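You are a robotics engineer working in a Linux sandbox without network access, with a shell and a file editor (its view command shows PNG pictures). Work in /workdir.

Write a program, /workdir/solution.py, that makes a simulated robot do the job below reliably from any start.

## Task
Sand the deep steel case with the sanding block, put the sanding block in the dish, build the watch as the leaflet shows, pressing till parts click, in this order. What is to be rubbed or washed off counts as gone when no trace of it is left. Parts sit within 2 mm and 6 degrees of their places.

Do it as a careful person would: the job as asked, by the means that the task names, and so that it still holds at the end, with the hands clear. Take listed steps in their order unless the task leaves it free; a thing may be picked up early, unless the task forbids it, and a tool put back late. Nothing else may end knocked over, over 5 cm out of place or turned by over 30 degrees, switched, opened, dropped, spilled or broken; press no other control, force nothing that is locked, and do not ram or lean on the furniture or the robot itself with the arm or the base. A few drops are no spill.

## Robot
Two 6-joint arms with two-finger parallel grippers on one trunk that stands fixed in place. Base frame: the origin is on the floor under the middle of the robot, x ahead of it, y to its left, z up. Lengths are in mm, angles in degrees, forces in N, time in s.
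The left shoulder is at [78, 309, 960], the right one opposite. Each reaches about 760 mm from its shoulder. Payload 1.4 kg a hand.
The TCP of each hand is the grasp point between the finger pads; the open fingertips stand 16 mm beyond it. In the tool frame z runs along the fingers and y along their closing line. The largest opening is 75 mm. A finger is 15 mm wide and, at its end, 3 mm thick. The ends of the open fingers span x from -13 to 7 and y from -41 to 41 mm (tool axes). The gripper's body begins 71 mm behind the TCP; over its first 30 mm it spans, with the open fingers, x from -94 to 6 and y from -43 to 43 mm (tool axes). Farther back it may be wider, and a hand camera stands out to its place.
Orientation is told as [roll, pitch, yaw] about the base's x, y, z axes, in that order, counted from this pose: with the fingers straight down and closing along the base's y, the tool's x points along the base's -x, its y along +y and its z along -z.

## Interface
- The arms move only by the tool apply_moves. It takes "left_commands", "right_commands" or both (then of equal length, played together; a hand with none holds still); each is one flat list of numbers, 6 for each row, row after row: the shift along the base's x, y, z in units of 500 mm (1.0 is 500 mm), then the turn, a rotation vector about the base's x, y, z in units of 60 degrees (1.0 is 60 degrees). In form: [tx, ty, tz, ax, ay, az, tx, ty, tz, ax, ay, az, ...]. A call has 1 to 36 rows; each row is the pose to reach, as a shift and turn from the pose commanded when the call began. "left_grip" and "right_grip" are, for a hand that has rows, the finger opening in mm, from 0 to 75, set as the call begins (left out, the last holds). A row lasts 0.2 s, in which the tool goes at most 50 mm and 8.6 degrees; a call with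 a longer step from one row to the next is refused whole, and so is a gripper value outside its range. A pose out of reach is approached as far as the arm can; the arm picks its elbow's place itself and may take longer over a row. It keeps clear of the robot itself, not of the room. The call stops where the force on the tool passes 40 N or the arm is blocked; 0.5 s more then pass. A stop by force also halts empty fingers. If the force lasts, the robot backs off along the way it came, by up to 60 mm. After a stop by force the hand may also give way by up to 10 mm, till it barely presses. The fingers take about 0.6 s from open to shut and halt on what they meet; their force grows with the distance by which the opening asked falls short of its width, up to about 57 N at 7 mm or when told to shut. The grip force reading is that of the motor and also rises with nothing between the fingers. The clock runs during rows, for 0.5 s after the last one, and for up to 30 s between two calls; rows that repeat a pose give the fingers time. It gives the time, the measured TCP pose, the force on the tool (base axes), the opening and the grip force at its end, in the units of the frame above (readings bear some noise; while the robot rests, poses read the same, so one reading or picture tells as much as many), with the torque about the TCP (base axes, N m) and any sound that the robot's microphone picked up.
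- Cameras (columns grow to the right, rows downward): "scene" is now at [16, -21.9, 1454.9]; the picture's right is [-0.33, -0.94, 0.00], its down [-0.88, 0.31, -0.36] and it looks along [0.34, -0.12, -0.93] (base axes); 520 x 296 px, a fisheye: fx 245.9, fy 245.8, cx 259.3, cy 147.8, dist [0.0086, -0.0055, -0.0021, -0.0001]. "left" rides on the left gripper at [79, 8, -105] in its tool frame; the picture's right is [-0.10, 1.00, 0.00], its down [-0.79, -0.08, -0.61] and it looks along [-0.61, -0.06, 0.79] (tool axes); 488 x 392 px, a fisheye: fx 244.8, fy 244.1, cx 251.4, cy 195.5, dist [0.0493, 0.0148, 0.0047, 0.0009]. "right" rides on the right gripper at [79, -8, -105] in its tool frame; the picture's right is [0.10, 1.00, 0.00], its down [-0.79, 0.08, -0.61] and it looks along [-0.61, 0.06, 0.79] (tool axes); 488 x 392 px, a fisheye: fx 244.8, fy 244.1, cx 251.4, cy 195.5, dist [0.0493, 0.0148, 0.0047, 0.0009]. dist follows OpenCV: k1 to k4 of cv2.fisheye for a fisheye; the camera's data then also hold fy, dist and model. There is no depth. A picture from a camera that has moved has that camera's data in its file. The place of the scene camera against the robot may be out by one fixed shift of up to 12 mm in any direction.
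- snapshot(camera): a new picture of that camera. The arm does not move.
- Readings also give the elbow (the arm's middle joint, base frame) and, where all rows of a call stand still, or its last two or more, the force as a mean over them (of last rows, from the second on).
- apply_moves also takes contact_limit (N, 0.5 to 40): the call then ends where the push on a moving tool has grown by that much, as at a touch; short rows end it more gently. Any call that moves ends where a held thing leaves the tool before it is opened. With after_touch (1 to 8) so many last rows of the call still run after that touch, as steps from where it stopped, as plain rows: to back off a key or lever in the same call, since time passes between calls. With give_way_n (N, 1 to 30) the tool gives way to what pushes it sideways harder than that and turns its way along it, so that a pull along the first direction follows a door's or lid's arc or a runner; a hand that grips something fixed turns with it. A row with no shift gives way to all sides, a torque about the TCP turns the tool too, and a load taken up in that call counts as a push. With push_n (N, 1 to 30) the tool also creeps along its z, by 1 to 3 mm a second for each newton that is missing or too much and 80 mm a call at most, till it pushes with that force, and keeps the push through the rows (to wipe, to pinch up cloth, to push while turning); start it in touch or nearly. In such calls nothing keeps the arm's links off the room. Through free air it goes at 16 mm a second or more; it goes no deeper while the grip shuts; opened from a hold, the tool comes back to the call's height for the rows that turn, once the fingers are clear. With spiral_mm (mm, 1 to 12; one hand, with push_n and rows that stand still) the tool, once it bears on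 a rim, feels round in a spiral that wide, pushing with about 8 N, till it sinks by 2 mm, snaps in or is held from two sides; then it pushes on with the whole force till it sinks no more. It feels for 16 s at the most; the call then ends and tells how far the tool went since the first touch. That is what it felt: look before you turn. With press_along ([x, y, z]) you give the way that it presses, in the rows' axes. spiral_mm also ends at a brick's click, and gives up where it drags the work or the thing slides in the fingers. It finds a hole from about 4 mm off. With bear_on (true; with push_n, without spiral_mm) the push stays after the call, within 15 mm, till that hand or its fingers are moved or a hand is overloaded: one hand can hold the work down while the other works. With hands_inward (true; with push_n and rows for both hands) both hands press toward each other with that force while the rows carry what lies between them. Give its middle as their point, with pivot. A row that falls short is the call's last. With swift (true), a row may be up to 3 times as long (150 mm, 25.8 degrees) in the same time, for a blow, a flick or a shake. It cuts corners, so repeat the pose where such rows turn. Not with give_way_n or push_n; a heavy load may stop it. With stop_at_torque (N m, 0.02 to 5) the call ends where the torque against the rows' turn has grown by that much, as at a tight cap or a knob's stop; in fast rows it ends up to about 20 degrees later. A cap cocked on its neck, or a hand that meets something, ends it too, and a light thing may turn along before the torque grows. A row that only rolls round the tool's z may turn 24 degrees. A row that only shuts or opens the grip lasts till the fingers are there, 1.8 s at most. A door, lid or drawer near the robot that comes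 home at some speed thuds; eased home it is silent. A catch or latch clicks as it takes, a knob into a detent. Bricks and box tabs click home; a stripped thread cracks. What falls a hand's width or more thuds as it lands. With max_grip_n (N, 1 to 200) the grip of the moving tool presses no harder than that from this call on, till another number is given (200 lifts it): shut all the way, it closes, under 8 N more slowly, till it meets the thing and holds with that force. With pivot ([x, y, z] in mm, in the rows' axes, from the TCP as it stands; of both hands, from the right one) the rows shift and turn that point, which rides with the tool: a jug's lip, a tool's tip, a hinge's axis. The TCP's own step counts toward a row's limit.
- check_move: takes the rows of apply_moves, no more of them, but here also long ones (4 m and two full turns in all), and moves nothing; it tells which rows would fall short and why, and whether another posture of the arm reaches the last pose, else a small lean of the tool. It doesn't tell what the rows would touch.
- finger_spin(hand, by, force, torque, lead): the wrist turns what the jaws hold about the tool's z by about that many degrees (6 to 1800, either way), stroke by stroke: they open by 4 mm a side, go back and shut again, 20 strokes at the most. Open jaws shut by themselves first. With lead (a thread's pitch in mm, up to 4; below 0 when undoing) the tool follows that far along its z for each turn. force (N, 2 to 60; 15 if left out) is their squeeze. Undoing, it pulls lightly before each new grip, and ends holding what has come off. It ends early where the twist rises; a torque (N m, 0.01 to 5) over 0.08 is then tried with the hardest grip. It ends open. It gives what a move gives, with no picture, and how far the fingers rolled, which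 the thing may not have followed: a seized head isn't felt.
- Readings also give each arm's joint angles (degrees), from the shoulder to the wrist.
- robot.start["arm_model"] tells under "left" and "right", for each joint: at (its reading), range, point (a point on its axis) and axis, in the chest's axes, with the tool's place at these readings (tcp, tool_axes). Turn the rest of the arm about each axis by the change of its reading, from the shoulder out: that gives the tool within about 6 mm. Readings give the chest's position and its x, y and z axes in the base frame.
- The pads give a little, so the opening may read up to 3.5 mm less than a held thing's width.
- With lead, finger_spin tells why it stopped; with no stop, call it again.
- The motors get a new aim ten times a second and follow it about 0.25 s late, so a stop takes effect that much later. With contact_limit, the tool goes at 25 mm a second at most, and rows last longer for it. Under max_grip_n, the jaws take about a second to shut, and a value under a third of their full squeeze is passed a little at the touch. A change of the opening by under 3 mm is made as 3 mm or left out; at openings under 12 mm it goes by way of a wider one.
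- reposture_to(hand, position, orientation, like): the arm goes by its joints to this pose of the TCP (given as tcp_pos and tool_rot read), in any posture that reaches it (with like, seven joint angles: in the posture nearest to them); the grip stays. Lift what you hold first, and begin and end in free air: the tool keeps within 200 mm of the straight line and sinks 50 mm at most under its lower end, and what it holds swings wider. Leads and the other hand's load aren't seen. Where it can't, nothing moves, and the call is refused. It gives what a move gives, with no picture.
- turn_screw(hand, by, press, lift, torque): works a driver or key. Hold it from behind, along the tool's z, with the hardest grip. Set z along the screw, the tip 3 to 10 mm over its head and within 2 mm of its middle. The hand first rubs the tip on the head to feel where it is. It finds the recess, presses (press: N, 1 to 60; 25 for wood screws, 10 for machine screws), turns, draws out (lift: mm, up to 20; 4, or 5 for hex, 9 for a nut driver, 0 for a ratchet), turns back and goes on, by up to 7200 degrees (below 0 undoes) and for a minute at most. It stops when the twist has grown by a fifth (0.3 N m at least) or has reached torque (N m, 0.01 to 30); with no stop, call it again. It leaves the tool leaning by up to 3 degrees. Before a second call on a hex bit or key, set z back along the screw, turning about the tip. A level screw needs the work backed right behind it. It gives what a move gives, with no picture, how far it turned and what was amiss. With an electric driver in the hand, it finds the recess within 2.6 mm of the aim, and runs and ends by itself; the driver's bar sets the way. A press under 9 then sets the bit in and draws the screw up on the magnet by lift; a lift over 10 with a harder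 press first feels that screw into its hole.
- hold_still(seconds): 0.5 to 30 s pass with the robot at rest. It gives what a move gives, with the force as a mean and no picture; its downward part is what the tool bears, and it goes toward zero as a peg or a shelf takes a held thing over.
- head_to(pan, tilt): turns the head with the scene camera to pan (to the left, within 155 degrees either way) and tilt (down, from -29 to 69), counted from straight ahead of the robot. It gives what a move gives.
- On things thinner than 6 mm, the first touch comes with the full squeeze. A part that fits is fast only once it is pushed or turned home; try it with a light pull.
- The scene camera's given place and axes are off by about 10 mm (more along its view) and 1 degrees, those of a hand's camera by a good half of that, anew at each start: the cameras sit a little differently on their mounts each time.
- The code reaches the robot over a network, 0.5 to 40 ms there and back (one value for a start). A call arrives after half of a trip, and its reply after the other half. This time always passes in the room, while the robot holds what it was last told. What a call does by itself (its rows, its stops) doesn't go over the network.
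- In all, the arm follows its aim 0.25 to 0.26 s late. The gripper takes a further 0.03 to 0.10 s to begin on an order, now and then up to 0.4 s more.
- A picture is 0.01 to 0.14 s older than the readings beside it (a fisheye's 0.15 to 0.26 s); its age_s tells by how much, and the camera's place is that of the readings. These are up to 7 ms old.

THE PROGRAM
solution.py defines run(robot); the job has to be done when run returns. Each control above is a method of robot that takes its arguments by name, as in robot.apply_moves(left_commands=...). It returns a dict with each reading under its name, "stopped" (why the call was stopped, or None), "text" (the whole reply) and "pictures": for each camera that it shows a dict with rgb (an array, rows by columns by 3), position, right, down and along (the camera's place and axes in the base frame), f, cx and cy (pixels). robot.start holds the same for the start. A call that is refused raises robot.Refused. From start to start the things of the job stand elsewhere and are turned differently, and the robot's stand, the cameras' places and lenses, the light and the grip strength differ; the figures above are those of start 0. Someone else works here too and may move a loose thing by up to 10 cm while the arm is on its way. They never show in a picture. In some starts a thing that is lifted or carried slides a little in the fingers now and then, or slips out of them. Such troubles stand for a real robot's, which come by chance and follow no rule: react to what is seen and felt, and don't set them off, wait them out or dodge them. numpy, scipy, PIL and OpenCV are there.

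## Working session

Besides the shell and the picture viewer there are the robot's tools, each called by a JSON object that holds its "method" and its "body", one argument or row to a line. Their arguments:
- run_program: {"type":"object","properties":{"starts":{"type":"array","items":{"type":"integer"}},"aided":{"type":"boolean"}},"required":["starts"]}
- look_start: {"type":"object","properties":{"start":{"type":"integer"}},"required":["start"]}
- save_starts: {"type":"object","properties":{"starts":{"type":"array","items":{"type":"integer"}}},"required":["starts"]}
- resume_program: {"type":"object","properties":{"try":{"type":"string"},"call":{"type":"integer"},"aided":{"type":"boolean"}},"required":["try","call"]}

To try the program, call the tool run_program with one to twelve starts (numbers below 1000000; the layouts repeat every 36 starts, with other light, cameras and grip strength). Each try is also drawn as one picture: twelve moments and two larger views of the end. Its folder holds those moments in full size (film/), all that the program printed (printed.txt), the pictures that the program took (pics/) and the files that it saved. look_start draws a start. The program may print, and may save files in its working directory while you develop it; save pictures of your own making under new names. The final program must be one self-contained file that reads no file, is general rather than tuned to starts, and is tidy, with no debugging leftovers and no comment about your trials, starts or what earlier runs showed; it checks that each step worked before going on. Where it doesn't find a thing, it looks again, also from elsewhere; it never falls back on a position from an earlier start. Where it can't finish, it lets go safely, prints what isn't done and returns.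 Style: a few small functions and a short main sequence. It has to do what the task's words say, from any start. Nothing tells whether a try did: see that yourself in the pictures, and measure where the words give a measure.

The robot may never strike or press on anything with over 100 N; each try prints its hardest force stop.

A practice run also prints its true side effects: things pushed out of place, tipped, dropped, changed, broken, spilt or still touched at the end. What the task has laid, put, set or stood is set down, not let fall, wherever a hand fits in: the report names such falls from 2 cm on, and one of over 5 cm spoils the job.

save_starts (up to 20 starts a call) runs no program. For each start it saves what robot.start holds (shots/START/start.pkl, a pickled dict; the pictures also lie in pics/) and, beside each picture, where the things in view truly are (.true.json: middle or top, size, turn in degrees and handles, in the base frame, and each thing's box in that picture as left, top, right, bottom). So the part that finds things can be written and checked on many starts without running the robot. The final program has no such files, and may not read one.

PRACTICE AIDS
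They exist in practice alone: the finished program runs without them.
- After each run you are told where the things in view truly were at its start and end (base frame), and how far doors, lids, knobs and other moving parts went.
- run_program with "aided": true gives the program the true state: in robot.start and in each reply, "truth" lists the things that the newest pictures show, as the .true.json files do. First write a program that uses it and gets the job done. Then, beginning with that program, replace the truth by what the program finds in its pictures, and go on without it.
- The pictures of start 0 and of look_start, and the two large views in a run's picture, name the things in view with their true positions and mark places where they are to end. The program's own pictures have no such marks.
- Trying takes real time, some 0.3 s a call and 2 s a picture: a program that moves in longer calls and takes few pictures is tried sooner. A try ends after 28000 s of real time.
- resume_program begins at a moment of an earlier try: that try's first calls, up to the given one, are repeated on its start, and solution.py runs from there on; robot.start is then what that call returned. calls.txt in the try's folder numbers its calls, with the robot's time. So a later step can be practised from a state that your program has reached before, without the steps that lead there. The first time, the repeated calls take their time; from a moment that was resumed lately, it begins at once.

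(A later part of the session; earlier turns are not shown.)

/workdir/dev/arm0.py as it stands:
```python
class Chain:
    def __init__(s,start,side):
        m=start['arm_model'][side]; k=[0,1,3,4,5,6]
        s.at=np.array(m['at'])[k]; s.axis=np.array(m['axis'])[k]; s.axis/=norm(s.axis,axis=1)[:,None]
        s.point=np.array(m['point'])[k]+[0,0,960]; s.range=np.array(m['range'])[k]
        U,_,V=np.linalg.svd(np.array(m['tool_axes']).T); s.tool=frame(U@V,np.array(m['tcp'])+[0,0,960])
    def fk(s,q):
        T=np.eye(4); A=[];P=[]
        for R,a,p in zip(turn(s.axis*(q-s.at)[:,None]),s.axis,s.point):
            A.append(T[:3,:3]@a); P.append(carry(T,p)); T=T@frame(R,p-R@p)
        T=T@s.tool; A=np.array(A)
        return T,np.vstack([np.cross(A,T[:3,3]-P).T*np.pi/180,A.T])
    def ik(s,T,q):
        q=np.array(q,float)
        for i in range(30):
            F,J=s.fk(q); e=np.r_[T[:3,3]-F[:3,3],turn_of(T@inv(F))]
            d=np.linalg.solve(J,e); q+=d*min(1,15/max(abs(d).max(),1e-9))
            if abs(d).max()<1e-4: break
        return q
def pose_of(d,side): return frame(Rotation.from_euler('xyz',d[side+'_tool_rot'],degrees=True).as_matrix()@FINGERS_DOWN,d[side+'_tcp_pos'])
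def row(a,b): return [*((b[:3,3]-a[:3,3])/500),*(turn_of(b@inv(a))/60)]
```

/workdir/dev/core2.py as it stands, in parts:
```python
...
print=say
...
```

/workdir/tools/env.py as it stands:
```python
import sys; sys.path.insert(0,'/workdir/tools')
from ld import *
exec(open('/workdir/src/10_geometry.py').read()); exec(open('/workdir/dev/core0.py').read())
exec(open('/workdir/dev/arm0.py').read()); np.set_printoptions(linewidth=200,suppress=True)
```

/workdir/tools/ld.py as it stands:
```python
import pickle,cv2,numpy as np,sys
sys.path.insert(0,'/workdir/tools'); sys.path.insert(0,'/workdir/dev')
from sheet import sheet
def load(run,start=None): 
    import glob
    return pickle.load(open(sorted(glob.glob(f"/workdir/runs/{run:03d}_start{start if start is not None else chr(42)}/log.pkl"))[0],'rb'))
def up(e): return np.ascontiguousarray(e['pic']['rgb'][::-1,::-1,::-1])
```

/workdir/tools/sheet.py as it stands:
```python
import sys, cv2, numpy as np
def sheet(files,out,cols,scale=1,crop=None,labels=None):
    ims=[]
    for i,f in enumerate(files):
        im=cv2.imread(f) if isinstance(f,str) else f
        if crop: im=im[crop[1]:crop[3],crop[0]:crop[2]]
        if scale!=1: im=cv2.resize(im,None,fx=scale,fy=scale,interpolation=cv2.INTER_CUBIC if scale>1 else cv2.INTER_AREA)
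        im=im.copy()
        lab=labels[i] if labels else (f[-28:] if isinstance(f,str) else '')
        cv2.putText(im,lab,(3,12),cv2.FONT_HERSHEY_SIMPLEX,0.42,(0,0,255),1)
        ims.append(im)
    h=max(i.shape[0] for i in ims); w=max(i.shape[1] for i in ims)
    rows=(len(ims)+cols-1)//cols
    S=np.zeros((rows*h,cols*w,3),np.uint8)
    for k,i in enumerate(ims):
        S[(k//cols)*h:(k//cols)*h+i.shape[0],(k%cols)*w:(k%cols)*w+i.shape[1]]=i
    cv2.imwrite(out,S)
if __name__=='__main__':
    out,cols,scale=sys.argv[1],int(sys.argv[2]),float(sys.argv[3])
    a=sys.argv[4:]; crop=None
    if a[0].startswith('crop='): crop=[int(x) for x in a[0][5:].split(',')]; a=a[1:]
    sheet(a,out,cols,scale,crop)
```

```bash
cd /workdir; cat runs/014_start24/log.txt | cut -c1-220
```

```text
left mount [-0.55  1.73 -7.74] [ 0.15 -0.25  0.03] 0.98
right mount [-3.45 -1.94  1.93] [0.02 0.14 0.12] 0.96
===== movement ring
board [ 1.48 -0.18 -1.67] 1.0
board [-0.48  1.45  0.08] 0.9
part [-0.47  0.28  0.01] 0.76
   fine [-0.3   0.31 -0.2 ] [-0.08  0.2  -0.09]
   grip 14.0 F [-0.1  0.2  0.3] w 36.4 14.3 []
    truth movement ring ([416.0, 303.0, 759.0], -120.0, 0, [757.0, 762.0])
    truth movement ring ([413.0, 303.0, 806.0], -119.0, 1, [804.0, 809.0])
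  holder [ 1.05 -3.34 -5.73] [-0.05  1.   -0.12] 0.8
  holder [ 0.84 -0.74  0.43] [-0.19 -0.44 -0.17] 0.91
case [0.64 0.45 0.  ] 0.5
in hand [-0.34  0.18 -0.12] [ 0.89 -1.59 -0.01] 0.65
    truth movement ring ([472.0, 99.0, 783.0], -120.0, 0, [780.0, 785.0])
    truth deep steel case ([472.0, 100.0, 768.0], -90.0, 0, [762.0, 773.0])
   fine [-0.12 -0.13 -1.47] [ 0.01 -0.04  0.04]
   fine [ 0.27 -0.59  1.42] [-0.11 -0.1  -0.07]
   fine [-0.75  0.74 -0.75] [0.17 0.11 0.16]
   lower 33.7 F [-2.5  0.4  2.2] w 36.4 15.1 []
at [ 0.81 -0.04 34.54]
    truth movement ring ([472.0, 98.0, 776.0], -120.0, 1, [773.0, 778.0])
    truth deep steel case ([472.0, 100.0, 768.0], -90.0, 0, [762.0, 773.0])
   open 35.5 F [-0.5  0.3  2.3] w 45.4 0.0 []
    truth movement ring ([470.0, 100.0, 767.0], -120.0, 0, [765.0, 769.0])
    truth deep steel case ([472.0, 100.0, 768.0], -90.0, 0, [762.0, 773.0])
    truth movement ring ([470.0, 100.0, 767.0], -120.0, 0, [765.0, 769.0])
    truth deep steel case ([472.0, 100.0, 768.0], -90.0, 0, [762.0, 773.0])
  holder [-1.14  0.78 -1.98] [0.19 0.33 0.12] 0.9
   fine [1.72 0.83 0.22] [-0.08 -0.24  0.16]
   touch 47.1 F [2.1 0.  5. ] w 27.4 0.1 []
tip [ 0.56 -1.   36.35]
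    truth movement ring ([470.0, 100.0, 767.0], -120.0, 0, [765.0, 769.0])
    truth deep steel case ([472.0, 100.0, 768.0], -90.0, 0, [762.0, 774.0])
   push 5 48.5 F [ 1.7 -0.4  5.2] w 27.0 0.0 []
tip [ 0.21 -1.08 35.95]
   push 10 50.0 F [1.  0.3 9.7] w 27.0 0.1 []
tip [-0.39 -1.14 35.14]
   push 16 51.7 F [ 1.6  0.5 14.6] w 27.0 0.1 []
tip [-0.28 -0.55 33.95]
   push 23 53.6 F [ 1.3 -0.2 20.7] w 27.0 0.0 []
tip [-0.86 -0.6  32.94]
   push 30 55.3 F [ 1.2 -0.2 27.2] w 27.0 0.1 []
tip [-2.93  0.55 30.46]
   push 36 57.3 F [0.1 0.3 1.7] w 27.4 0.0 ['stopped in row 6 (left hand): the arm was blocked (hand on something outside); the commanded pose is now the measured one']
tip [-2.56 -1.16 36.23]
    truth movement ring ([470.0, 100.0, 767.0], -120.0, 0, [765.0, 769.0])
    truth deep steel case ([472.0, 100.0, 768.0], -90.0, 0, [762.0, 773.0])
    truth movement ring ([470.0, 100.0, 767.0], -120.0, 0, [765.0, 769.0])
    truth deep steel case ([472.0, 100.0, 768.0], -90.0, 0, [762.0, 773.0])
===== dial movement
board [ 0.81 -4.1  -1.08] 0.98
board [ 0.33  0.45 -0.42] 0.94
part [-0.31  0.09  0.  ] 1.0
   fine [ -2.11   2.05 -10.59] [ 1.02 -0.08 -0.28]
   fine [-1.69  0.3  -4.53] [ 0.13 -0.15  0.15]
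   fine [ 0.4   0.34 -0.83] [0.07 0.16 0.21]
   grip 78.3 F [ 1.7 -0.7  0.2] w 35.6 13.8 []
    truth dial movement ([381.0, 242.0, 760.0], 170.0, 0, [757.0, 764.0])
    truth dial movement ([377.0, 244.0, 809.0], 170.0, 1, [805.0, 813.0])
  holder [-1.89  2.33 -1.04] [ 0.44 -0.24  0.38] 0.9
  holder [ 0.11 -0.63  0.48] [-0.32 -0.31 -0.32] 0.8
case [1.06 0.34 0.  ] 0.65
in hand [-0.48 -0.21 -0.01] [ 0.15 -0.18 -0.  ] 1.0
    truth dial movement ([471.0, 102.0, 784.0], -90.0, 0, [780.0, 787.0])
    truth deep steel case ([472.0, 100.0, 768.0], -90.0, 0, [762.0, 773.0])
   fine [-0.56  0.64 -1.14] [ 0.26  0.25 -0.41]
   fine [-0.16  0.63 -0.44] [-0.09  0.19  0.15]
   fine [ 0.78 -0.77  0.72] [ 0.1  -0.03  0.14]
   lower 99.6 F [0.8 0.  1.9] w 35.6 13.7 []
at [ 0.85 -0.88 34.02]
    truth dial movement ([471.0, 99.0, 775.0], -90.0, 1, [772.0, 779.0])
    truth deep steel case ([472.0, 100.0, 768.0], -90.0, 0, [762.0, 773.0])
   open 101.3 F [ 0.8 -1.3  3.6] w 44.6 0.1 []
    truth dial movement ([469.0, 101.0, 768.0], -90.0, 0, [764.0, 771.0])
    truth deep steel case ([472.0, 101.0, 768.0], -90.0, 0, [762.0, 774.0])
    truth dial movement ([469.0, 101.0, 768.0], -90.0, 0, [764.0, 771.0])
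    truth deep steel case ([472.0, 101.0, 768.0], -90.0, 0, [762.0, 773.0])
  holder [ 0.83 -1.57  0.01] [-0.07  0.5  -0.07] 0.9
   fine [-0.33 -0.65  0.11] [-0.28  0.07 -0.36]
   touch 115.2 F [-1.6  0.6  2.9] w 20.9 0.1 []
tip [ 0.8  -1.18 34.69]
    truth dial movement ([469.0, 101.0, 768.0], -90.0, 0, [765.0, 771.0])
    truth deep steel case ([472.0, 101.0, 768.0], -90.0, 0, [762.0, 773.0])
   push 5 116.6 F [-0.3 -0.4  4.4] w 20.9 0.0 []
tip [ 0.5  -0.98 34.29]
   push 10 118.1 F [-0.5  0.8  8.8] w 20.9 0.0 []
tip [ 0.36 -0.98 33.29]
   push 16 119.8 F [-1.3  0.5 14. ] w 20.9 0.0 []
tip [-0.24 -1.32 32.18]
   push 23 121.7 F [ 0.3 -0.3 20.8] w 20.9 0.1 []
tip [-0.48 -0.48 30.91]
   push 30 123.7 F [-0.8  0.9 27.2] w 20.9 0.0 []
tip [-2.83  0.35 28.44]
   push 36 125.8 F [1.  0.5 1.1] w 20.9 0.2 ['stopped in row 6 (left hand): the arm was blocked (hand on something outside); the commanded pose is now the measured one']
tip [-2.39 -1.91 34.39]
    truth dial movement ([469.0, 101.0, 768.0], -90.0, 0, [765.0, 771.0])
    truth deep steel case ([472.0, 100.0, 768.0], -90.0, 0, [762.0, 773.0])
    truth dial movement ([469.0, 101.0, 768.0], -90.0, 0, [764.0, 771.0])
    truth deep steel case ([472.0, 100.0, 768.0], -90.0, 0, [762.0, 773.0])
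===== domed watch glass
board [-1.66  1.45  2.77] 1.0
board [ 0.06  0.11 -0.44] 0.94
part [ 0.42 -0.17  0.  ] 0.52
   fine [-1.93  2.78 -8.49] [ 0.81  0.66 -0.11]
   fine [-1.16  0.33 -5.14] [ 0.55  0.23 -0.03]
   fine [-1.26  0.58 -3.13] [0.2  0.14 0.22]
   grip 147.2 F [ 0.6  0.9 -0.2] w 38.9 12.7 []
    truth domed watch glass ([367.0, 330.0, 760.0], -120.0, 0, [757.0, 762.0])
    truth domed watch glass ([364.0, 330.0, 809.0], -120.0, 1, [806.0, 811.0])
  holder [ 1.6  -0.    0.07] [-0.08  0.52  0.18] 0.9
  holder [ 0.06  0.34 -0.05] [-0.03 -0.11 -0.01] 0.86
case [0.7  0.25 0.  ] 0.39
in hand [ 0.47 -0.54  0.27] [-0.03 -2.52  0.01] 0.59
    truth domed watch glass ([470.0, 100.0, 784.0], -120.0, 0, [781.0, 786.0])
    truth deep steel case ([472.0, 100.0, 768.0], -90.0, 0, [762.0, 773.0])
   fine [ 1.34 -0.67  1.66] [-0.17 -0.43  0.04]
   fine [-0.48  0.1   1.37] [-0.03  0.26  0.05]
   fine [-0.28  0.11  1.28] [-0.01  0.04 -0.15]
   lower 167.4 F [ 0.4 -0.3  4.8] w 38.9 12.3 []
at [-0.1   0.29 37.98]
    truth domed watch glass ([470.0, 101.0, 779.0], -120.0, 0, [776.0, 781.0])
    truth deep steel case ([472.0, 100.0, 768.0], -90.0, 0, [762.0, 773.0])
   open 169.6 F [-1.1 -0.2  0.5] w 47.5 0.1 []
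    truth domed watch glass ([469.0, 99.0, 776.0], -118.0, 0, [773.0, 778.0])
    truth deep steel case ([472.0, 100.0, 768.0], -88.0, 0, [762.0, 773.0])
    truth domed watch glass ([469.0, 99.0, 776.0], -118.0, 0, [773.0, 778.0])
    truth deep steel case ([472.0, 100.0, 768.0], -88.0, 0, [762.0, 773.0])
  holder [-0.64 -0.95 -0.01] [ 0.02  0.29 -0.11] 0.9
   fine [ 0.92 -0.36 -0.34] [-0.05 -0.14  0.25]
   touch 182.5 F [ 0.4 -0.9  6.5] w 10.1 0.2 []
tip [ 1.39 -1.43 40.32]
    truth domed watch glass ([469.0, 99.0, 776.0], -117.0, 0, [773.0, 778.0])
    truth deep steel case ([472.0, 100.0, 768.0], -88.0, 0, [762.0, 773.0])
   push 5 183.8 F [-0.2  0.3  5.8] w 10.1 0.4 []
tip [ 1.11 -1.45 40.42]
   push 10 185.3 F [ 0.4  0.5 10.5] w 10.1 0.2 []
tip [ 1.11 -1.03 39.63]
   push 16 187.1 F [ 1.5 -1.3 16.4] w 10.1 0.6 []
tip [ 1.12 -0.1  38.36]
   push 23 189.0 F [-1.7  0.1 22.1] w 10.1 0.5 ['heard: snap']
tip [ 0.56  0.11 35.97]
   push 30 190.9 F [-1.4  0.4 27.2] w 10.1 0.6 []
tip [-1.74  0.87 33.28]
   push 36 192.7 F [-0.7  1.   2.6] w 10.1 0.1 ['stopped in row 6 (left hand): the arm was blocked (hand on something outside); the commanded pose is now the measured one']
tip [-1.29 -0.52 40.14]
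    truth domed watch glass ([469.0, 100.0, 774.0], -117.0, 0, [772.0, 777.0])
    truth deep steel case ([472.0, 100.0, 768.0], -88.0, 0, [762.0, 773.0])
    truth domed watch glass ([470.0, 100.0, 774.0], -117.0, 0, [772.0, 777.0])
    truth deep steel case ([472.0, 100.0, 768.0], -88.0, 0, [762.0, 773.0])
===== fluted bezel
board [ 0.77 -1.82 -0.78] 1.0
board [ 0.41 -0.4  -0.4 ] 1.0
part [-0.52  0.29 -0.  ] 0.62
   fine [ -2.15   2.13 -10.48] [ 0.61  0.61 -0.01]
   fine [-1.12  0.63 -4.91] [ 0.25  0.21 -0.04]
   fine [-0.61  0.18 -1.62] [0.12 0.15 0.14]
   grip 214.2 F [-0.1 -0.5  0.4] w 45.4 15.6 []
    truth fluted bezel ([332.0, 269.0, 761.0], -120.0, 0, [757.0, 764.0])
    truth fluted bezel ([332.0, 270.0, 809.0], -120.0, 0, [806.0, 813.0])
  holder [-1.23 -1.85 -0.22] [ 0.09  0.6  -0.2 ] 0.79
  holder [0.24 0.27 0.2 ] [-0.11 -0.3   0.08] 0.9
case [ 0.3  -0.42  0.  ] 0.39
in hand [-0.38 -0.2  -0.2 ] [-1.08  1.02  0.01] 0.65
    truth fluted bezel ([470.0, 100.0, 782.0], -120.0, 1, [779.0, 786.0])
    truth deep steel case ([472.0, 100.0, 768.0], -88.0, 0, [762.0, 773.0])
   fine [-0.11  0.91  0.15] [ 0.1   0.05 -0.25]
   fine [0.99 0.83 0.46] [0.1  0.04 0.25]
   fine [-0.67 -0.07 -1.08] [-0.12  0.02  0.02]
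   lower 233.9 F [-0.6  0.6  3. ] w 45.4 15.6 []
at [-0.26 -0.46 34.71]
    truth fluted bezel ([470.0, 99.0, 776.0], -120.0, 1, [772.0, 780.0])
    truth deep steel case ([472.0, 99.0, 768.0], -90.0, 0, [762.0, 774.0])
   open 235.7 F [-0.4  0.   1. ] w 54.4 0.0 []
    truth fluted bezel ([470.0, 99.0, 776.0], -120.0, 0, [772.0, 779.0])
    truth deep steel case ([472.0, 99.0, 768.0], -90.0, 0, [762.0, 773.0])
    truth fluted bezel ([470.0, 99.0, 776.0], -120.0, 0, [772.0, 779.0])
    truth deep steel case ([472.0, 99.0, 768.0], -90.0, 0, [762.0, 773.0])
  holder [0.45 0.73 0.04] [0.09 0.08 0.05] 0.87
   fine [ 0.32 -1.17  1.31] [-0.12 -0.    0.  ]
   touch 247.1 F [ 2.4 -1.8  6. ] w 39.2 0.1 []
tip [ 1.68 -2.24 41.58]
    truth fluted bezel ([470.0, 99.0, 776.0], -120.0, 0, [772.0, 779.0])
    truth deep steel case ([472.0, 99.0, 768.0], -90.0, 0, [762.0, 773.0])
   push 5 248.4 F [-1.7  1.7  4.2] w 39.2 0.1 []
tip [ 1.29 -2.03 41.69]
   push 10 250.0 F [-0.8  0.5  9.5] w 39.2 0.2 []
tip [ 1.25 -1.56 40.6 ]
   push 16 251.7 F [-0.7  0.8 15.6] w 39.2 0.1 []
tip [ 0.86 -0.99 39.61]
   push 23 253.6 F [ 1.3 -0.8 20.5] w 39.2 0.2 ['heard: snap']
tip [ 0.5  -0.18 37.34]
   push 30 255.5 F [-0.1  0.  27.5] w 39.2 0.4 []
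tip [-1.64  0.52 34.95]
   push 36 257.4 F [-0.1  0.1  1.3] w 39.2 0.0 ['stopped in row 6 (left hand): the arm was blocked (hand on something outside); the commanded pose is now the measured one']
tip [-1.54 -0.44 41.12]
    truth fluted bezel ([470.0, 99.0, 775.0], -120.0, 0, [771.0, 778.0])
    truth deep steel case ([472.0, 99.0, 768.0], -90.0, 0, [762.0, 774.0])
    truth fluted bezel ([470.0, 99.0, 775.0], -120.0, 0, [771.0, 778.0])
    truth deep steel case ([472.0, 99.0, 768.0], -90.0, 0, [762.0, 773.0])
```

```bash
cd /workdir; for s in 60 96 132; do echo "#### $s"; grep -v -E "deep steel|fine|^board|holder|^case|push (5|10) " runs/014_start$s/log.txt | awk '/^tip/{printf " %s",$0; next} {printf "\n%s",$0}' | sed 's/ (left hand): the arm was blocked.*\]/BLOCKED]/; s/truth [a-z ]*//' | uniq | cut -c1-150 | grep -v -E "^ *tip|push (16|30).*\[\] " ; done
```

```text
#### 60

left mount [ -3.61 -10.77   1.62] [ 0.34 -0.15  0.1 ] 0.98
right mount [2.91 1.07 0.92] [ 0.45  0.11 -0.27] 0.97
===== movement ring
part [-1.01  0.4  -0.  ] 0.93
   grip 17.7 F [ 0.   0.1 -0.8] w 36.4 14.2 []
    ([416.0, 302.0, 760.0], -120.0, 0, [758.0, 762.0])
    ([417.0, 302.0, 808.0], -120.0, 0, [806.0, 811.0])
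in hand [-0.06 -0.13  0.04] [ 0.89 -0.22 -0.  ] 0.52
    ([472.0, 100.0, 785.0], -120.0, 1, [783.0, 788.0])
   lower 37.4 F [-2.2  0.7  1.6] w 36.4 14.2 []
at [ 0.33 -1.22 33.97]
    ([473.0, 97.0, 776.0], -120.0, 0, [773.0, 778.0])
   open 39.2 F [-1.1  1.1  1.9] w 45.4 0.1 []
    ([470.0, 101.0, 767.0], -121.0, 0, [765.0, 769.0])
   touch 50.6 F [ 1.  -0.4  4.1] w 27.4 0.0 [] tip [ 0.72 -0.67 35.44]
    ([470.0, 101.0, 767.0], -121.0, 0, [765.0, 769.0]) tip [ 0.71 -0.27 35.13] tip [ 0.73  0.48 34.26]
   push 23 57.0 F [-0.6  0.7 21.7] w 27.4 0.1 [] tip [-0.22  0.58 31.84]
   push 36 60.4 F [-0.2  0.4  1.6] w 27.4 0.0 ['stopped in row 6BLOCKED]
    ([470.0, 101.0, 767.0], -121.0, 0, [765.0, 769.0])
===== dial movement
part [-0.24  0.08  0.  ] 1.0
   grip 81.5 F [ 0.5 -0.9 -0.1] w 35.6 13.7 []
    ([380.0, 241.0, 760.0], 170.0, 0, [757.0, 764.0])
    ([377.0, 243.0, 805.0], 170.0, 1, [802.0, 809.0])
in hand [-0.66 -0.52 -0.13] [-0.07  0.09  0.  ] 1.0
    ([472.0, 101.0, 784.0], -90.0, 0, [781.0, 788.0])
   lower 98.8 F [ 1.2 -0.7  2.3] w 35.6 14.1 []
at [-0.25 -0.22 35.11]
    ([470.0, 99.0, 776.0], -90.0, 1, [772.0, 780.0])
   open 100.6 F [-0.2  0.6  1. ] w 44.6 0.1 []
    ([471.0, 100.0, 768.0], -92.0, 0, [764.0, 771.0])
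   touch 114.2 F [ 0.9 -0.8  3.1] w 20.9 0.0 [] tip [ 0.69 -0.87 35.13]
    ([471.0, 100.0, 768.0], -92.0, 0, [765.0, 771.0]) tip [ 0.52 -0.68 34.83] tip [ 0.58 -0.17 34.05]
   push 23 120.7 F [ 0.1  0.3 21.3] w 20.9 0.1 [] tip [-0.41 -0.71 31.32]
   push 36 124.5 F [-0.1  0.4  0.4] w 20.9 0.0 ['stopped in row 6BLOCKED]
    ([470.0, 100.0, 768.0], -91.0, 0, [764.0, 771.0])
    ([471.0, 100.0, 768.0], -92.0, 0, [764.0, 771.0])
===== domed watch glass
part [ 0.64 -0.21  0.  ] 0.6
   grip 146.1 F [-1.1 -0.2  0.4] w 38.9 13.5 []
    ([367.0, 330.0, 759.0], -120.0, 0, [757.0, 762.0])
    ([365.0, 330.0, 806.0], -120.0, 0, [803.0, 809.0])
in hand [-0.15  0.18 -0.05] [-0.32 -0.91  0.  ] 0.44
    ([469.0, 97.0, 781.0], -120.0, 0, [779.0, 784.0])
   lower 166.0 F [-1.3 -0.2  4.8] w 38.9 13.7 []
at [-1.85 -0.52 37.69]
    ([469.0, 100.0, 778.0], -120.0, 0, [776.0, 781.0])
   open 168.2 F [-1.6  1.1  0.3] w 47.5 0.1 []
    ([469.0, 101.0, 776.0], -120.0, 0, [773.0, 778.0])
   touch 181.1 F [0.4 0.  6.5] w 10.4 0.0 [] tip [ 1.43 -0.57 41.08]
    ([471.0, 100.0, 776.0], -123.0, 0, [773.0, 778.0]) tip [ 1.22 -0.28 41.28] tip [ 1.09 -0.1  39.99]
   push 23 187.6 F [-0.3  0.7 22.6] w 10.4 0.2 ['heard: snap'] tip [ 0.1   0.6  36.59]
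   push 36 191.1 F [-0.1  0.1  2.5] w 10.4 0.6 ['stopped in row 6BLOCKED]
    ([471.0, 100.0, 774.0], -124.0, 0, [772.0, 777.0])
===== fluted bezel
part [-0.5   0.08 -0.  ] 0.56
   grip 212.5 F [-0.4  0.5  0.2] w 45.4 15.1 []
    ([332.0, 268.0, 761.0], -120.0, 0, [757.0, 764.0])
    ([330.0, 269.0, 808.0], -120.0, 0, [804.0, 812.0])
in hand [-0.15  0.15 -0.1 ] [ 0.35  0.1  -0.  ] 0.52
    ([470.0, 99.0, 783.0], -120.0, 1, [779.0, 787.0])
   lower 224.4 F [ 0.2 -1.4  3.4] w 45.4 14.3 []
at [-0.77  0.36 34.37]
    ([470.0, 99.0, 776.0], -119.0, 0, [772.0, 779.0])
   open 226.1 F [-1.5  0.3  0.2] w 54.4 0.0 []
    ([470.0, 99.0, 776.0], -119.0, 0, [772.0, 779.0])
   touch 237.6 F [-0.1  1.2  6.3] w 39.2 0.1 [] tip [ 0.25 -0.62 41.86]
    ([470.0, 99.0, 776.0], -119.0, 0, [772.0, 779.0]) tip [ 0.18 -0.3  41.96] tip [ 2.800e-01 -3.000e-02  4.137e+01]
   push 23 243.9 F [ 1.1 -0.4 21.8] w 39.2 0.0 ['heard: snap'] tip [-0.52  0.73 37.67]
   push 36 247.6 F [0.  0.1 2.1] w 39.2 0.2 ['stopped in row 6BLOCKED]
    ([470.0, 99.0, 775.0], -119.0, 0, [771.0, 778.0])
#### 96

left mount [-3.19 -4.21 -4.39] [-0.05 -0.   -0.01] 1.0
right mount [-1.57  3.59  3.51] [-0.23 -0.24  0.04] 0.98
===== movement ring
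part [-0.62  0.34  0.  ] 0.74
   grip 22.1 F [ 0.9 -0.8  0.5] w 36.2 13.5 []
    ([416.0, 302.0, 760.0], -120.0, 0, [757.0, 762.0])
    ([414.0, 302.0, 807.0], -120.0, 0, [805.0, 810.0])
in hand [0.22 0.39 0.03] [ 0.64 -1.85  0.  ] 0.73
    ([471.0, 102.0, 784.0], -120.0, 0, [781.0, 786.0])
   lower 34.0 F [ 0.3 -0.3  2.9] w 36.2 13.3 []
at [ 1.22  1.02 34.32]
    ([472.0, 99.0, 776.0], -120.0, 1, [773.0, 778.0])
   open 35.8 F [-1.3  0.   1.2] w 45.2 0.0 []
    ([470.0, 100.0, 767.0], -119.0, 0, [765.0, 769.0])
   touch 47.2 F [ 1.4 -0.4  2.9] w 27.2 0.1 [] tip [ 1.86 -1.24 35.31]
    ([470.0, 100.0, 767.0], -119.0, 0, [765.0, 769.0]) tip [ 1.75 -0.44 35.02] tip [ 1.46 -0.53 34.12]
   push 23 53.8 F [-0.3  1.4 20.9] w 27.0 0.0 [] tip [ 0.24 -1.07 32.01]
   push 36 57.4 F [-1.5  1.  30.4] w 27.0 0.0 [] tip [-4.14  0.96 24.13]
    ([470.0, 100.0, 767.0], -119.0, 0, [764.0, 769.0])
    ([470.0, 100.0, 767.0], -119.0, 0, [765.0, 769.0])
===== dial movement
part [-0.29  0.02  0.01] 1.0
   grip 80.7 F [-0.4  0.3  0.7] w 35.8 13.4 []
    ([380.0, 241.0, 761.0], 170.0, 0, [757.0, 764.0])
    ([376.0, 242.0, 806.0], 170.0, 0, [803.0, 810.0])
in hand [-0.22 -1.33 -0.09] [ 0.13 -0.71 -0.  ] 1.0
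    ([471.0, 99.0, 783.0], -90.0, 1, [779.0, 786.0])
   lower 102.1 F [0.3 0.  3.2] w 35.5 13.8 []
at [ 1.43  0.47 35.7 ]
    ([472.0, 100.0, 775.0], -92.0, 2, [771.0, 779.0])
   open 103.8 F [ 1.7 -1.5  2.6] w 44.5 0.0 []
    ([470.0, 100.0, 768.0], -94.0, 0, [765.0, 771.0])
    ([470.0, 100.0, 768.0], -94.0, 0, [764.0, 771.0])
   touch 117.7 F [ 2.3 -1.4  3.7] w 20.5 0.1 [] tip [ 1.59 -0.19 34.09]
    ([470.0, 100.0, 768.0], -94.0, 0, [765.0, 771.0]) tip [ 1.29 -0.19 33.79] tip [ 1.14  0.38 33.  ]
   push 23 124.2 F [-0.6  1.6 20.2] w 20.5 0.0 [] tip [2.50e-01 2.00e-02 3.07e+01]
   push 36 128.0 F [-0.7  0.9  1.5] w 20.5 0.1 ['stopped in row 6BLOCKED]
    ([470.0, 100.0, 768.0], -94.0, 0, [764.0, 771.0])
===== domed watch glass
part [ 0.56 -0.16  0.  ] 0.52
   grip 149.5 F [ 0.  -0.8  0.6] w 38.5 14.8 []
    ([367.0, 329.0, 759.0], -120.0, 0, [757.0, 762.0])
    ([364.0, 329.0, 807.0], -120.0, 1, [804.0, 809.0])
in hand [-1.05  0.36 -0.31] [2.23 1.94 0.01] 0.74
    ([471.0, 102.0, 780.0], -121.0, 0, [777.0, 783.0])
   lower 169.4 F [ 0.5 -0.3  5.2] w 38.5 14.0 []
at [ 0.28  0.82 37.5 ]
    ([470.0, 100.0, 776.0], -121.0, 0, [773.0, 778.0])
   open 171.6 F [-1.7  0.6  0.7] w 47.5 0.0 []
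    ([469.0, 100.0, 776.0], -121.0, 0, [773.0, 778.0])
   touch 185.7 F [ 2.2 -0.7  6.3] w 10.8 0.1 [] tip [ 0.51 -0.99 40.55]
    ([470.0, 101.0, 776.0], -121.0, 0, [773.0, 778.0]) tip [ 0.36 -0.65 40.66] tip [ 0.09 -0.5  39.47]
   push 16 190.3 F [ 2.4 -1.1 14.8] w 10.8 0.0 ['heard: snap'] tip [-0.19  0.51 37.58]
   push 23 192.0 F [-1.   0.9 21.4] w 10.8 0.2 [] tip [-0.77  0.13 36.26]
   push 36 195.5 F [-0.5  0.   2. ] w 10.8 0.1 ['stopped in row 6BLOCKED]
    ([470.0, 101.0, 774.0], -121.0, 0, [772.0, 777.0])
===== fluted bezel
part [-0.34  0.17 -0.  ] 0.62
   grip 217.1 F [-0.2  0.2 -0.1] w 45.2 15.7 []
    ([332.0, 270.0, 761.0], -120.0, 0, [757.0, 764.0])
    ([329.0, 270.0, 808.0], -120.0, 1, [805.0, 812.0])
in hand [ 0.26  0.63 -0.08] [ 0.48  0.09 -0.  ] 0.69
    ([471.0, 100.0, 786.0], -120.0, 0, [783.0, 790.0])
   lower 236.7 F [-2.4  0.8  2. ] w 45.2 14.6 []
at [ 0.33  1.17 34.24]
    ([471.0, 101.0, 776.0], -120.0, 1, [772.0, 780.0])
   open 238.4 F [-1.5  0.7  0.9] w 54.2 0.2 []
    ([470.0, 101.0, 776.0], -120.0, 0, [772.0, 779.0])
   touch 249.9 F [ 2.9 -0.9  6.1] w 39.2 0.1 [] tip [ 1.9  -1.13 41.98]
    ([470.0, 101.0, 776.0], -119.0, 0, [772.0, 779.0]) tip [ 1.79 -0.84 42.08] tip [ 1.59 -0.05 41.21]
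   push 23 256.4 F [ 0.5 -0.6 21.1] w 39.2 0.2 ['heard: snap'] tip [ 1.25  0.69 37.62]
   push 36 260.1 F [ 1.4 -0.7 31.2] w 39.2 0.0 [] tip [-3.27  2.62 29.84]
    ([470.0, 101.0, 774.0], -119.0, 0, [771.0, 778.0])
    ([470.0, 101.0, 775.0], -119.0, 0, [771.0, 778.0])
#### 132

left mount [ 0.12  2.82 -2.54] [-0.07  0.19  0.36] 0.99
right mount [-2.79  0.58 -6.9 ] [ 0.17 -0.43 -0.13] 0.98
===== movement ring
part [-0.59  0.27  0.01] 0.85
   grip 21.6 F [-0.1 -0.5  0.1] w 36.1 14.3 []
    ([416.0, 303.0, 759.0], -120.0, 0, [757.0, 762.0])
    ([415.0, 303.0, 807.0], -120.0, 0, [805.0, 810.0])
in hand [-0.27  0.64 -0.17] [ 0.09 -1.31 -0.01] 0.59
    ([474.0, 100.0, 785.0], -119.0, 0, [782.0, 787.0])
   lower 41.1 F [ 2.5 -0.1  3.7] w 36.1 15.4 []
at [ 3.01 -2.77 34.6 ]
    ([475.0, 97.0, 776.0], -120.0, 1, [773.0, 778.0])
   open 42.9 F [-0.5  0.5  0.9] w 45.2 0.0 []
    ([470.0, 100.0, 767.0], -124.0, 0, [765.0, 769.0])
   touch 54.3 F [ 1.8 -1.   2.9] w 27.2 0.1 [] tip [ 2.59 -0.78 35.59]
    ([470.0, 100.0, 767.0], -124.0, 0, [765.0, 769.0]) tip [ 2.47 -0.4  35.2 ] tip [ 2.1  -0.28 34.2 ]
   push 23 60.8 F [-0.8  0.4 20.5] w 26.9 0.0 [] tip [ 1.27  0.07 32.  ]
   push 36 64.4 F [ 0.2 -0.5 31.6] w 26.8 0.1 [] tip [-3.26  1.29 24.19]
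    ([470.0, 100.0, 767.0], -124.0, 0, [764.0, 769.0])
    ([470.0, 100.0, 767.0], -125.0, 0, [765.0, 769.0])
===== dial movement
part [-0.27  0.02  0.  ] 1.0
   grip 87.6 F [-1.6 -0.2 -0.3] w 35.8 13.3 []
    ([380.0, 241.0, 761.0], 170.0, 0, [757.0, 764.0])
    ([376.0, 242.0, 808.0], 170.0, 1, [804.0, 812.0])
in hand [-0.66 -0.73 -0.09] [ 0.2  -0.01 -0.  ] 0.97
    ([471.0, 100.0, 784.0], -90.0, 0, [780.0, 788.0])
   lower 105.2 F [0.1 0.  0.1] w 35.8 13.9 []
at [ 4.04 -2.6  32.03]
    ([473.0, 96.0, 773.0], -90.0, 1, [769.0, 777.0])
   open 106.9 F [ 1.6 -0.9 -0.5] w 44.7 0.0 []
    ([472.0, 99.0, 771.0], -89.0, 13, [762.0, 780.0])
   touch 120.9 F [-1.5  1.2  2.5] w 20.7 0.0 [] tip [ 3.17 -1.39 35.19]
    ([470.0, 102.0, 768.0], -87.0, 0, [764.0, 771.0]) tip [ 3.07 -1.29 34.89] tip [ 3.01 -1.   33.5 ]
   push 23 127.4 F [-1.4  0.9 21.4] w 20.5 0.1 [] tip [ 2.52 -0.47 31.41]
   push 36 131.1 F [0.5 0.2 1.2] w 20.7 0.1 ['stopped in row 6BLOCKED]
    ([470.0, 101.0, 768.0], -87.0, 0, [765.0, 771.0])
    ([470.0, 101.0, 768.0], -87.0, 0, [764.0, 771.0])
===== domed watch glass
part [ 0.31 -0.14  0.  ] 0.6
   grip 152.4 F [0.3 0.1 0.3] w 38.7 14.3 []
    ([367.0, 330.0, 759.0], -120.0, 0, [757.0, 762.0])
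    ([365.0, 330.0, 807.0], -120.0, 0, [805.0, 810.0])
in hand [-0.15  0.83 -0.08] [-0.63 -0.24  0.01] 0.45
    ([469.0, 101.0, 782.0], -120.0, 0, [779.0, 784.0])
   lower 172.3 F [ 0.4 -1.1  4.7] w 38.7 14.1 []
at [ 1.06 -2.6  36.39]
    ([471.0, 97.0, 778.0], -120.0, 0, [775.0, 780.0])
   open 174.4 F [-0.5  0.   0.7] w 47.6 0.0 []
    ([471.0, 96.0, 775.0], -120.0, 7, [770.0, 781.0])
   touch 188.5 F [ 0.1 -0.2  6.7] w 10.0 0.0 [] tip [ 0.23  0.14 40.92]
    ([471.0, 96.0, 775.0], -120.0, 7, [769.0, 781.0]) tip [-0.17  0.23 40.82] tip [-0.07  0.75 40.03]
   push 23 194.8 F [-0.3  0.8 20.9] w 10.0 0.1 [] tip [-0.65  1.5  37.55]
   push 36 198.3 F [ 0.3 -0.8  2.4] w 10.0 0.1 ['stopped in row 6BLOCKED]
    ([471.0, 97.0, 775.0], -120.0, 7, [769.0, 781.0])
    ([471.0, 97.0, 775.0], -120.0, 7, [770.0, 781.0])
===== fluted bezel
part [-0.44  0.11 -0.  ] 0.54
   grip 219.7 F [-0.3 -0.7  0.2] w 45.5 10.2 []
    ([332.0, 268.0, 761.0], -120.0, 0, [757.0, 764.0])
    ([331.0, 269.0, 807.0], -120.0, 0, [804.0, 811.0])
in hand [-0.2   0.15 -0.11] [ 0.16 -0.19 -0.  ] 0.6
    ([472.0, 101.0, 784.0], -120.0, 0, [780.0, 787.0])
   lower 239.4 F [-0.1 -0.1  2.9] w 45.4 9.2 []
at [ 2.59 -1.99 35.35]
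    ([473.0, 97.0, 778.0], -120.0, 12, [769.0, 786.0])
   open 241.1 F [-0.6 -0.5 -0.2] w 54.3 0.1 []
    ([473.0, 97.0, 777.0], -120.0, 11, [769.0, 785.0])
   touch 253.3 F [ 1.4 -0.2  6.8] w 39.3 0.1 [] tip [ 5.81 -1.3  41.19]
    ([473.0, 95.0, 777.0], -114.0, 14, [766.0, 788.0]) tip [ 5.98 -0.1  41.12] tip [ 5.82 -0.24 40.12]
   push 23 259.6 F [ 0.   1.1 22.2] w 39.3 0.0 [] tip [ 4.77 -0.49 37.31]
   push 36 263.1 F [-0.6  0.7  1.3] w 39.4 0.1 ['stopped in row 6BLOCKED]
    ([473.0, 96.0, 776.0], -114.0, 7, [769.0, 783.0])
    ([472.0, 96.0, 778.0], -115.0, 16, [765.0, 790.0])
```

```bash
cd /workdir
cat > /tmp/a.py <<'EOF'
exec(open('/workdir/tools/env.py').read())
for s in (24,60,96,132):
    L=load(14,s)
    print(s,[(i,e['tag'],e['truth'].get('dial movement',{}).get('yaw'),e['truth'].get('deep steel case',{}).get('yaw')) for i,e in enumerate(L) if i>19 and e['tag'] in('free','touch','pressed','after','low','h1')])
EOF
python /tmp/a.py; ls runs/003_start1/pics/*.png | head -30 | tr '\n' ' '
```

```text
24 [(20, 'h1', -90.0, -90.0), (21, 'low', -90.0, -90.0), (22, 'free', -90.0, -90.0), (25, 'touch', -90.0, -90.0), (26, 'pressed', -90.0, -90.0), (27, 'after', -90.0, -90.0), (34, 'h1', -90.0, -90.0), (35, 'low', -90.0, -90.0), (36, 'free', -89.0, -88.0), (39, 'touch', -89.0, -88.0), (40, 'pressed', -89.0, -88.0), (41, 'after', -89.0, -88.0), (48, 'h1', -89.0, -88.0), (49, 'low', -89.0, -90.0), (50, 'free', -89.0, -90.0), (53, 'touch', -89.0, -90.0), (54, 'pressed', -90.0, -90.0), (55, 'after', -90.0, -90.0)]
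60 [(20, 'h1', -90.0, -92.0), (21, 'low', -90.0, -91.0), (22, 'free', -92.0, -91.0), (25, 'touch', -92.0, -91.0), (26, 'pressed', -91.0, -91.0), (27, 'after', -92.0, -91.0), (34, 'h1', -92.0, -91.0), (35, 'low', -92.0, -91.0), (36, 'free', -92.0, -91.0), (39, 'touch', -92.0, -91.0), (40, 'pressed', -92.0, -91.0), (41, 'after', -92.0, -91.0), (48, 'h1', -92.0, -91.0), (49, 'low', -89.0, -89.0), (50, 'free', -89.0, -89.0), (53, 'touch', -89.0, -89.0), (54, 'pressed', -89.0, -89.0), (55, 'after', -89.0, -89.0)]
96 [(20, 'h1', -90.0, -90.0), (21, 'low', -92.0, -90.0), (22, 'free', -94.0, -90.0), (25, 'touch', -94.0, -90.0), (26, 'pressed', -94.0, -90.0), (27, 'after', -94.0, -90.0), (34, 'h1', -94.0, -90.0), (35, 'low', -105.0, -92.0), (36, 'free', -105.0, -92.0), (39, 'touch', -104.0, -92.0), (40, 'pressed', -104.0, -92.0), (41, 'after', -104.0, -92.0), (48, 'h1', -104.0, -92.0), (49, 'low', -105.0, -92.0), (50, 'free', -105.0, -92.0), (53, 'touch', -105.0, -92.0), (54, 'pressed', -105.0, -92.0), (55, 'after', -105.0, -92.0)]
132 [(20, 'h1', -90.0, -90.0), (21, 'low', -90.0, -90.0), (22, 'free', -89.0, -89.0), (25, 'touch', -87.0, -89.0), (26, 'pressed', -87.0, -89.0), (27, 'after', -87.0, -89.0), (34, 'h1', -87.0, -89.0), (35, 'low', -88.0, -90.0), (36, 'free', -87.0, -89.0), (39, 'touch', -87.0, -89.0), (40, 'pressed', -87.0, -89.0), (41, 'after', -87.0, -89.0), (48, 'h1', -87.0, -89.0), (49, 'low', -90.0, -90.0), (50, 'free', -90.0, -90.0), (53, 'touch', -89.0, -90.0), (54, 'pressed', -89.0, -89.0), (55, 'after', -87.0, -88.0)]
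runs/003_start1/pics/000_left.png runs/003_start1/pics/000_right.png runs/003_start1/pics/000_scene.png runs/003_start1/pics/003_right.png runs/003_start1/pics/006_right.png runs/003_start1/pics/008_right.png runs/003_start1/pics/010_right.png runs/003_start1/pics/012_right.png runs/003_start1/pics/015_right.png runs/003_start1/pics/017_right.png runs/003_start1/pics/019_right.png runs/003_start1/pics/021_right.png runs/003_start1/pics/025_right.png runs/003_start1/pics/027_right.png runs/003_start1/pics/029_right.png runs/003_start1/pics/031_right.png runs/003_start1/pics/034_right.png runs/003_start1/pics/036_right.png runs/003_start1/pics/038_right.png runs/003_start1/pics/043_left.png 
```

```bash
cd /workdir; python - <<'EOF'
import sys; sys.path.insert(0,'tools')
from ld import *
import glob
fs=sorted(glob.glob('runs/003_start1/pics/*.png'))[3:12]
sheet([cv2.imread(f)[::-1,::-1].copy() for f in fs],'v/a.png',3,1,labels=[f[-13:] for f in fs])
EOF
```

```text
(no output)
```

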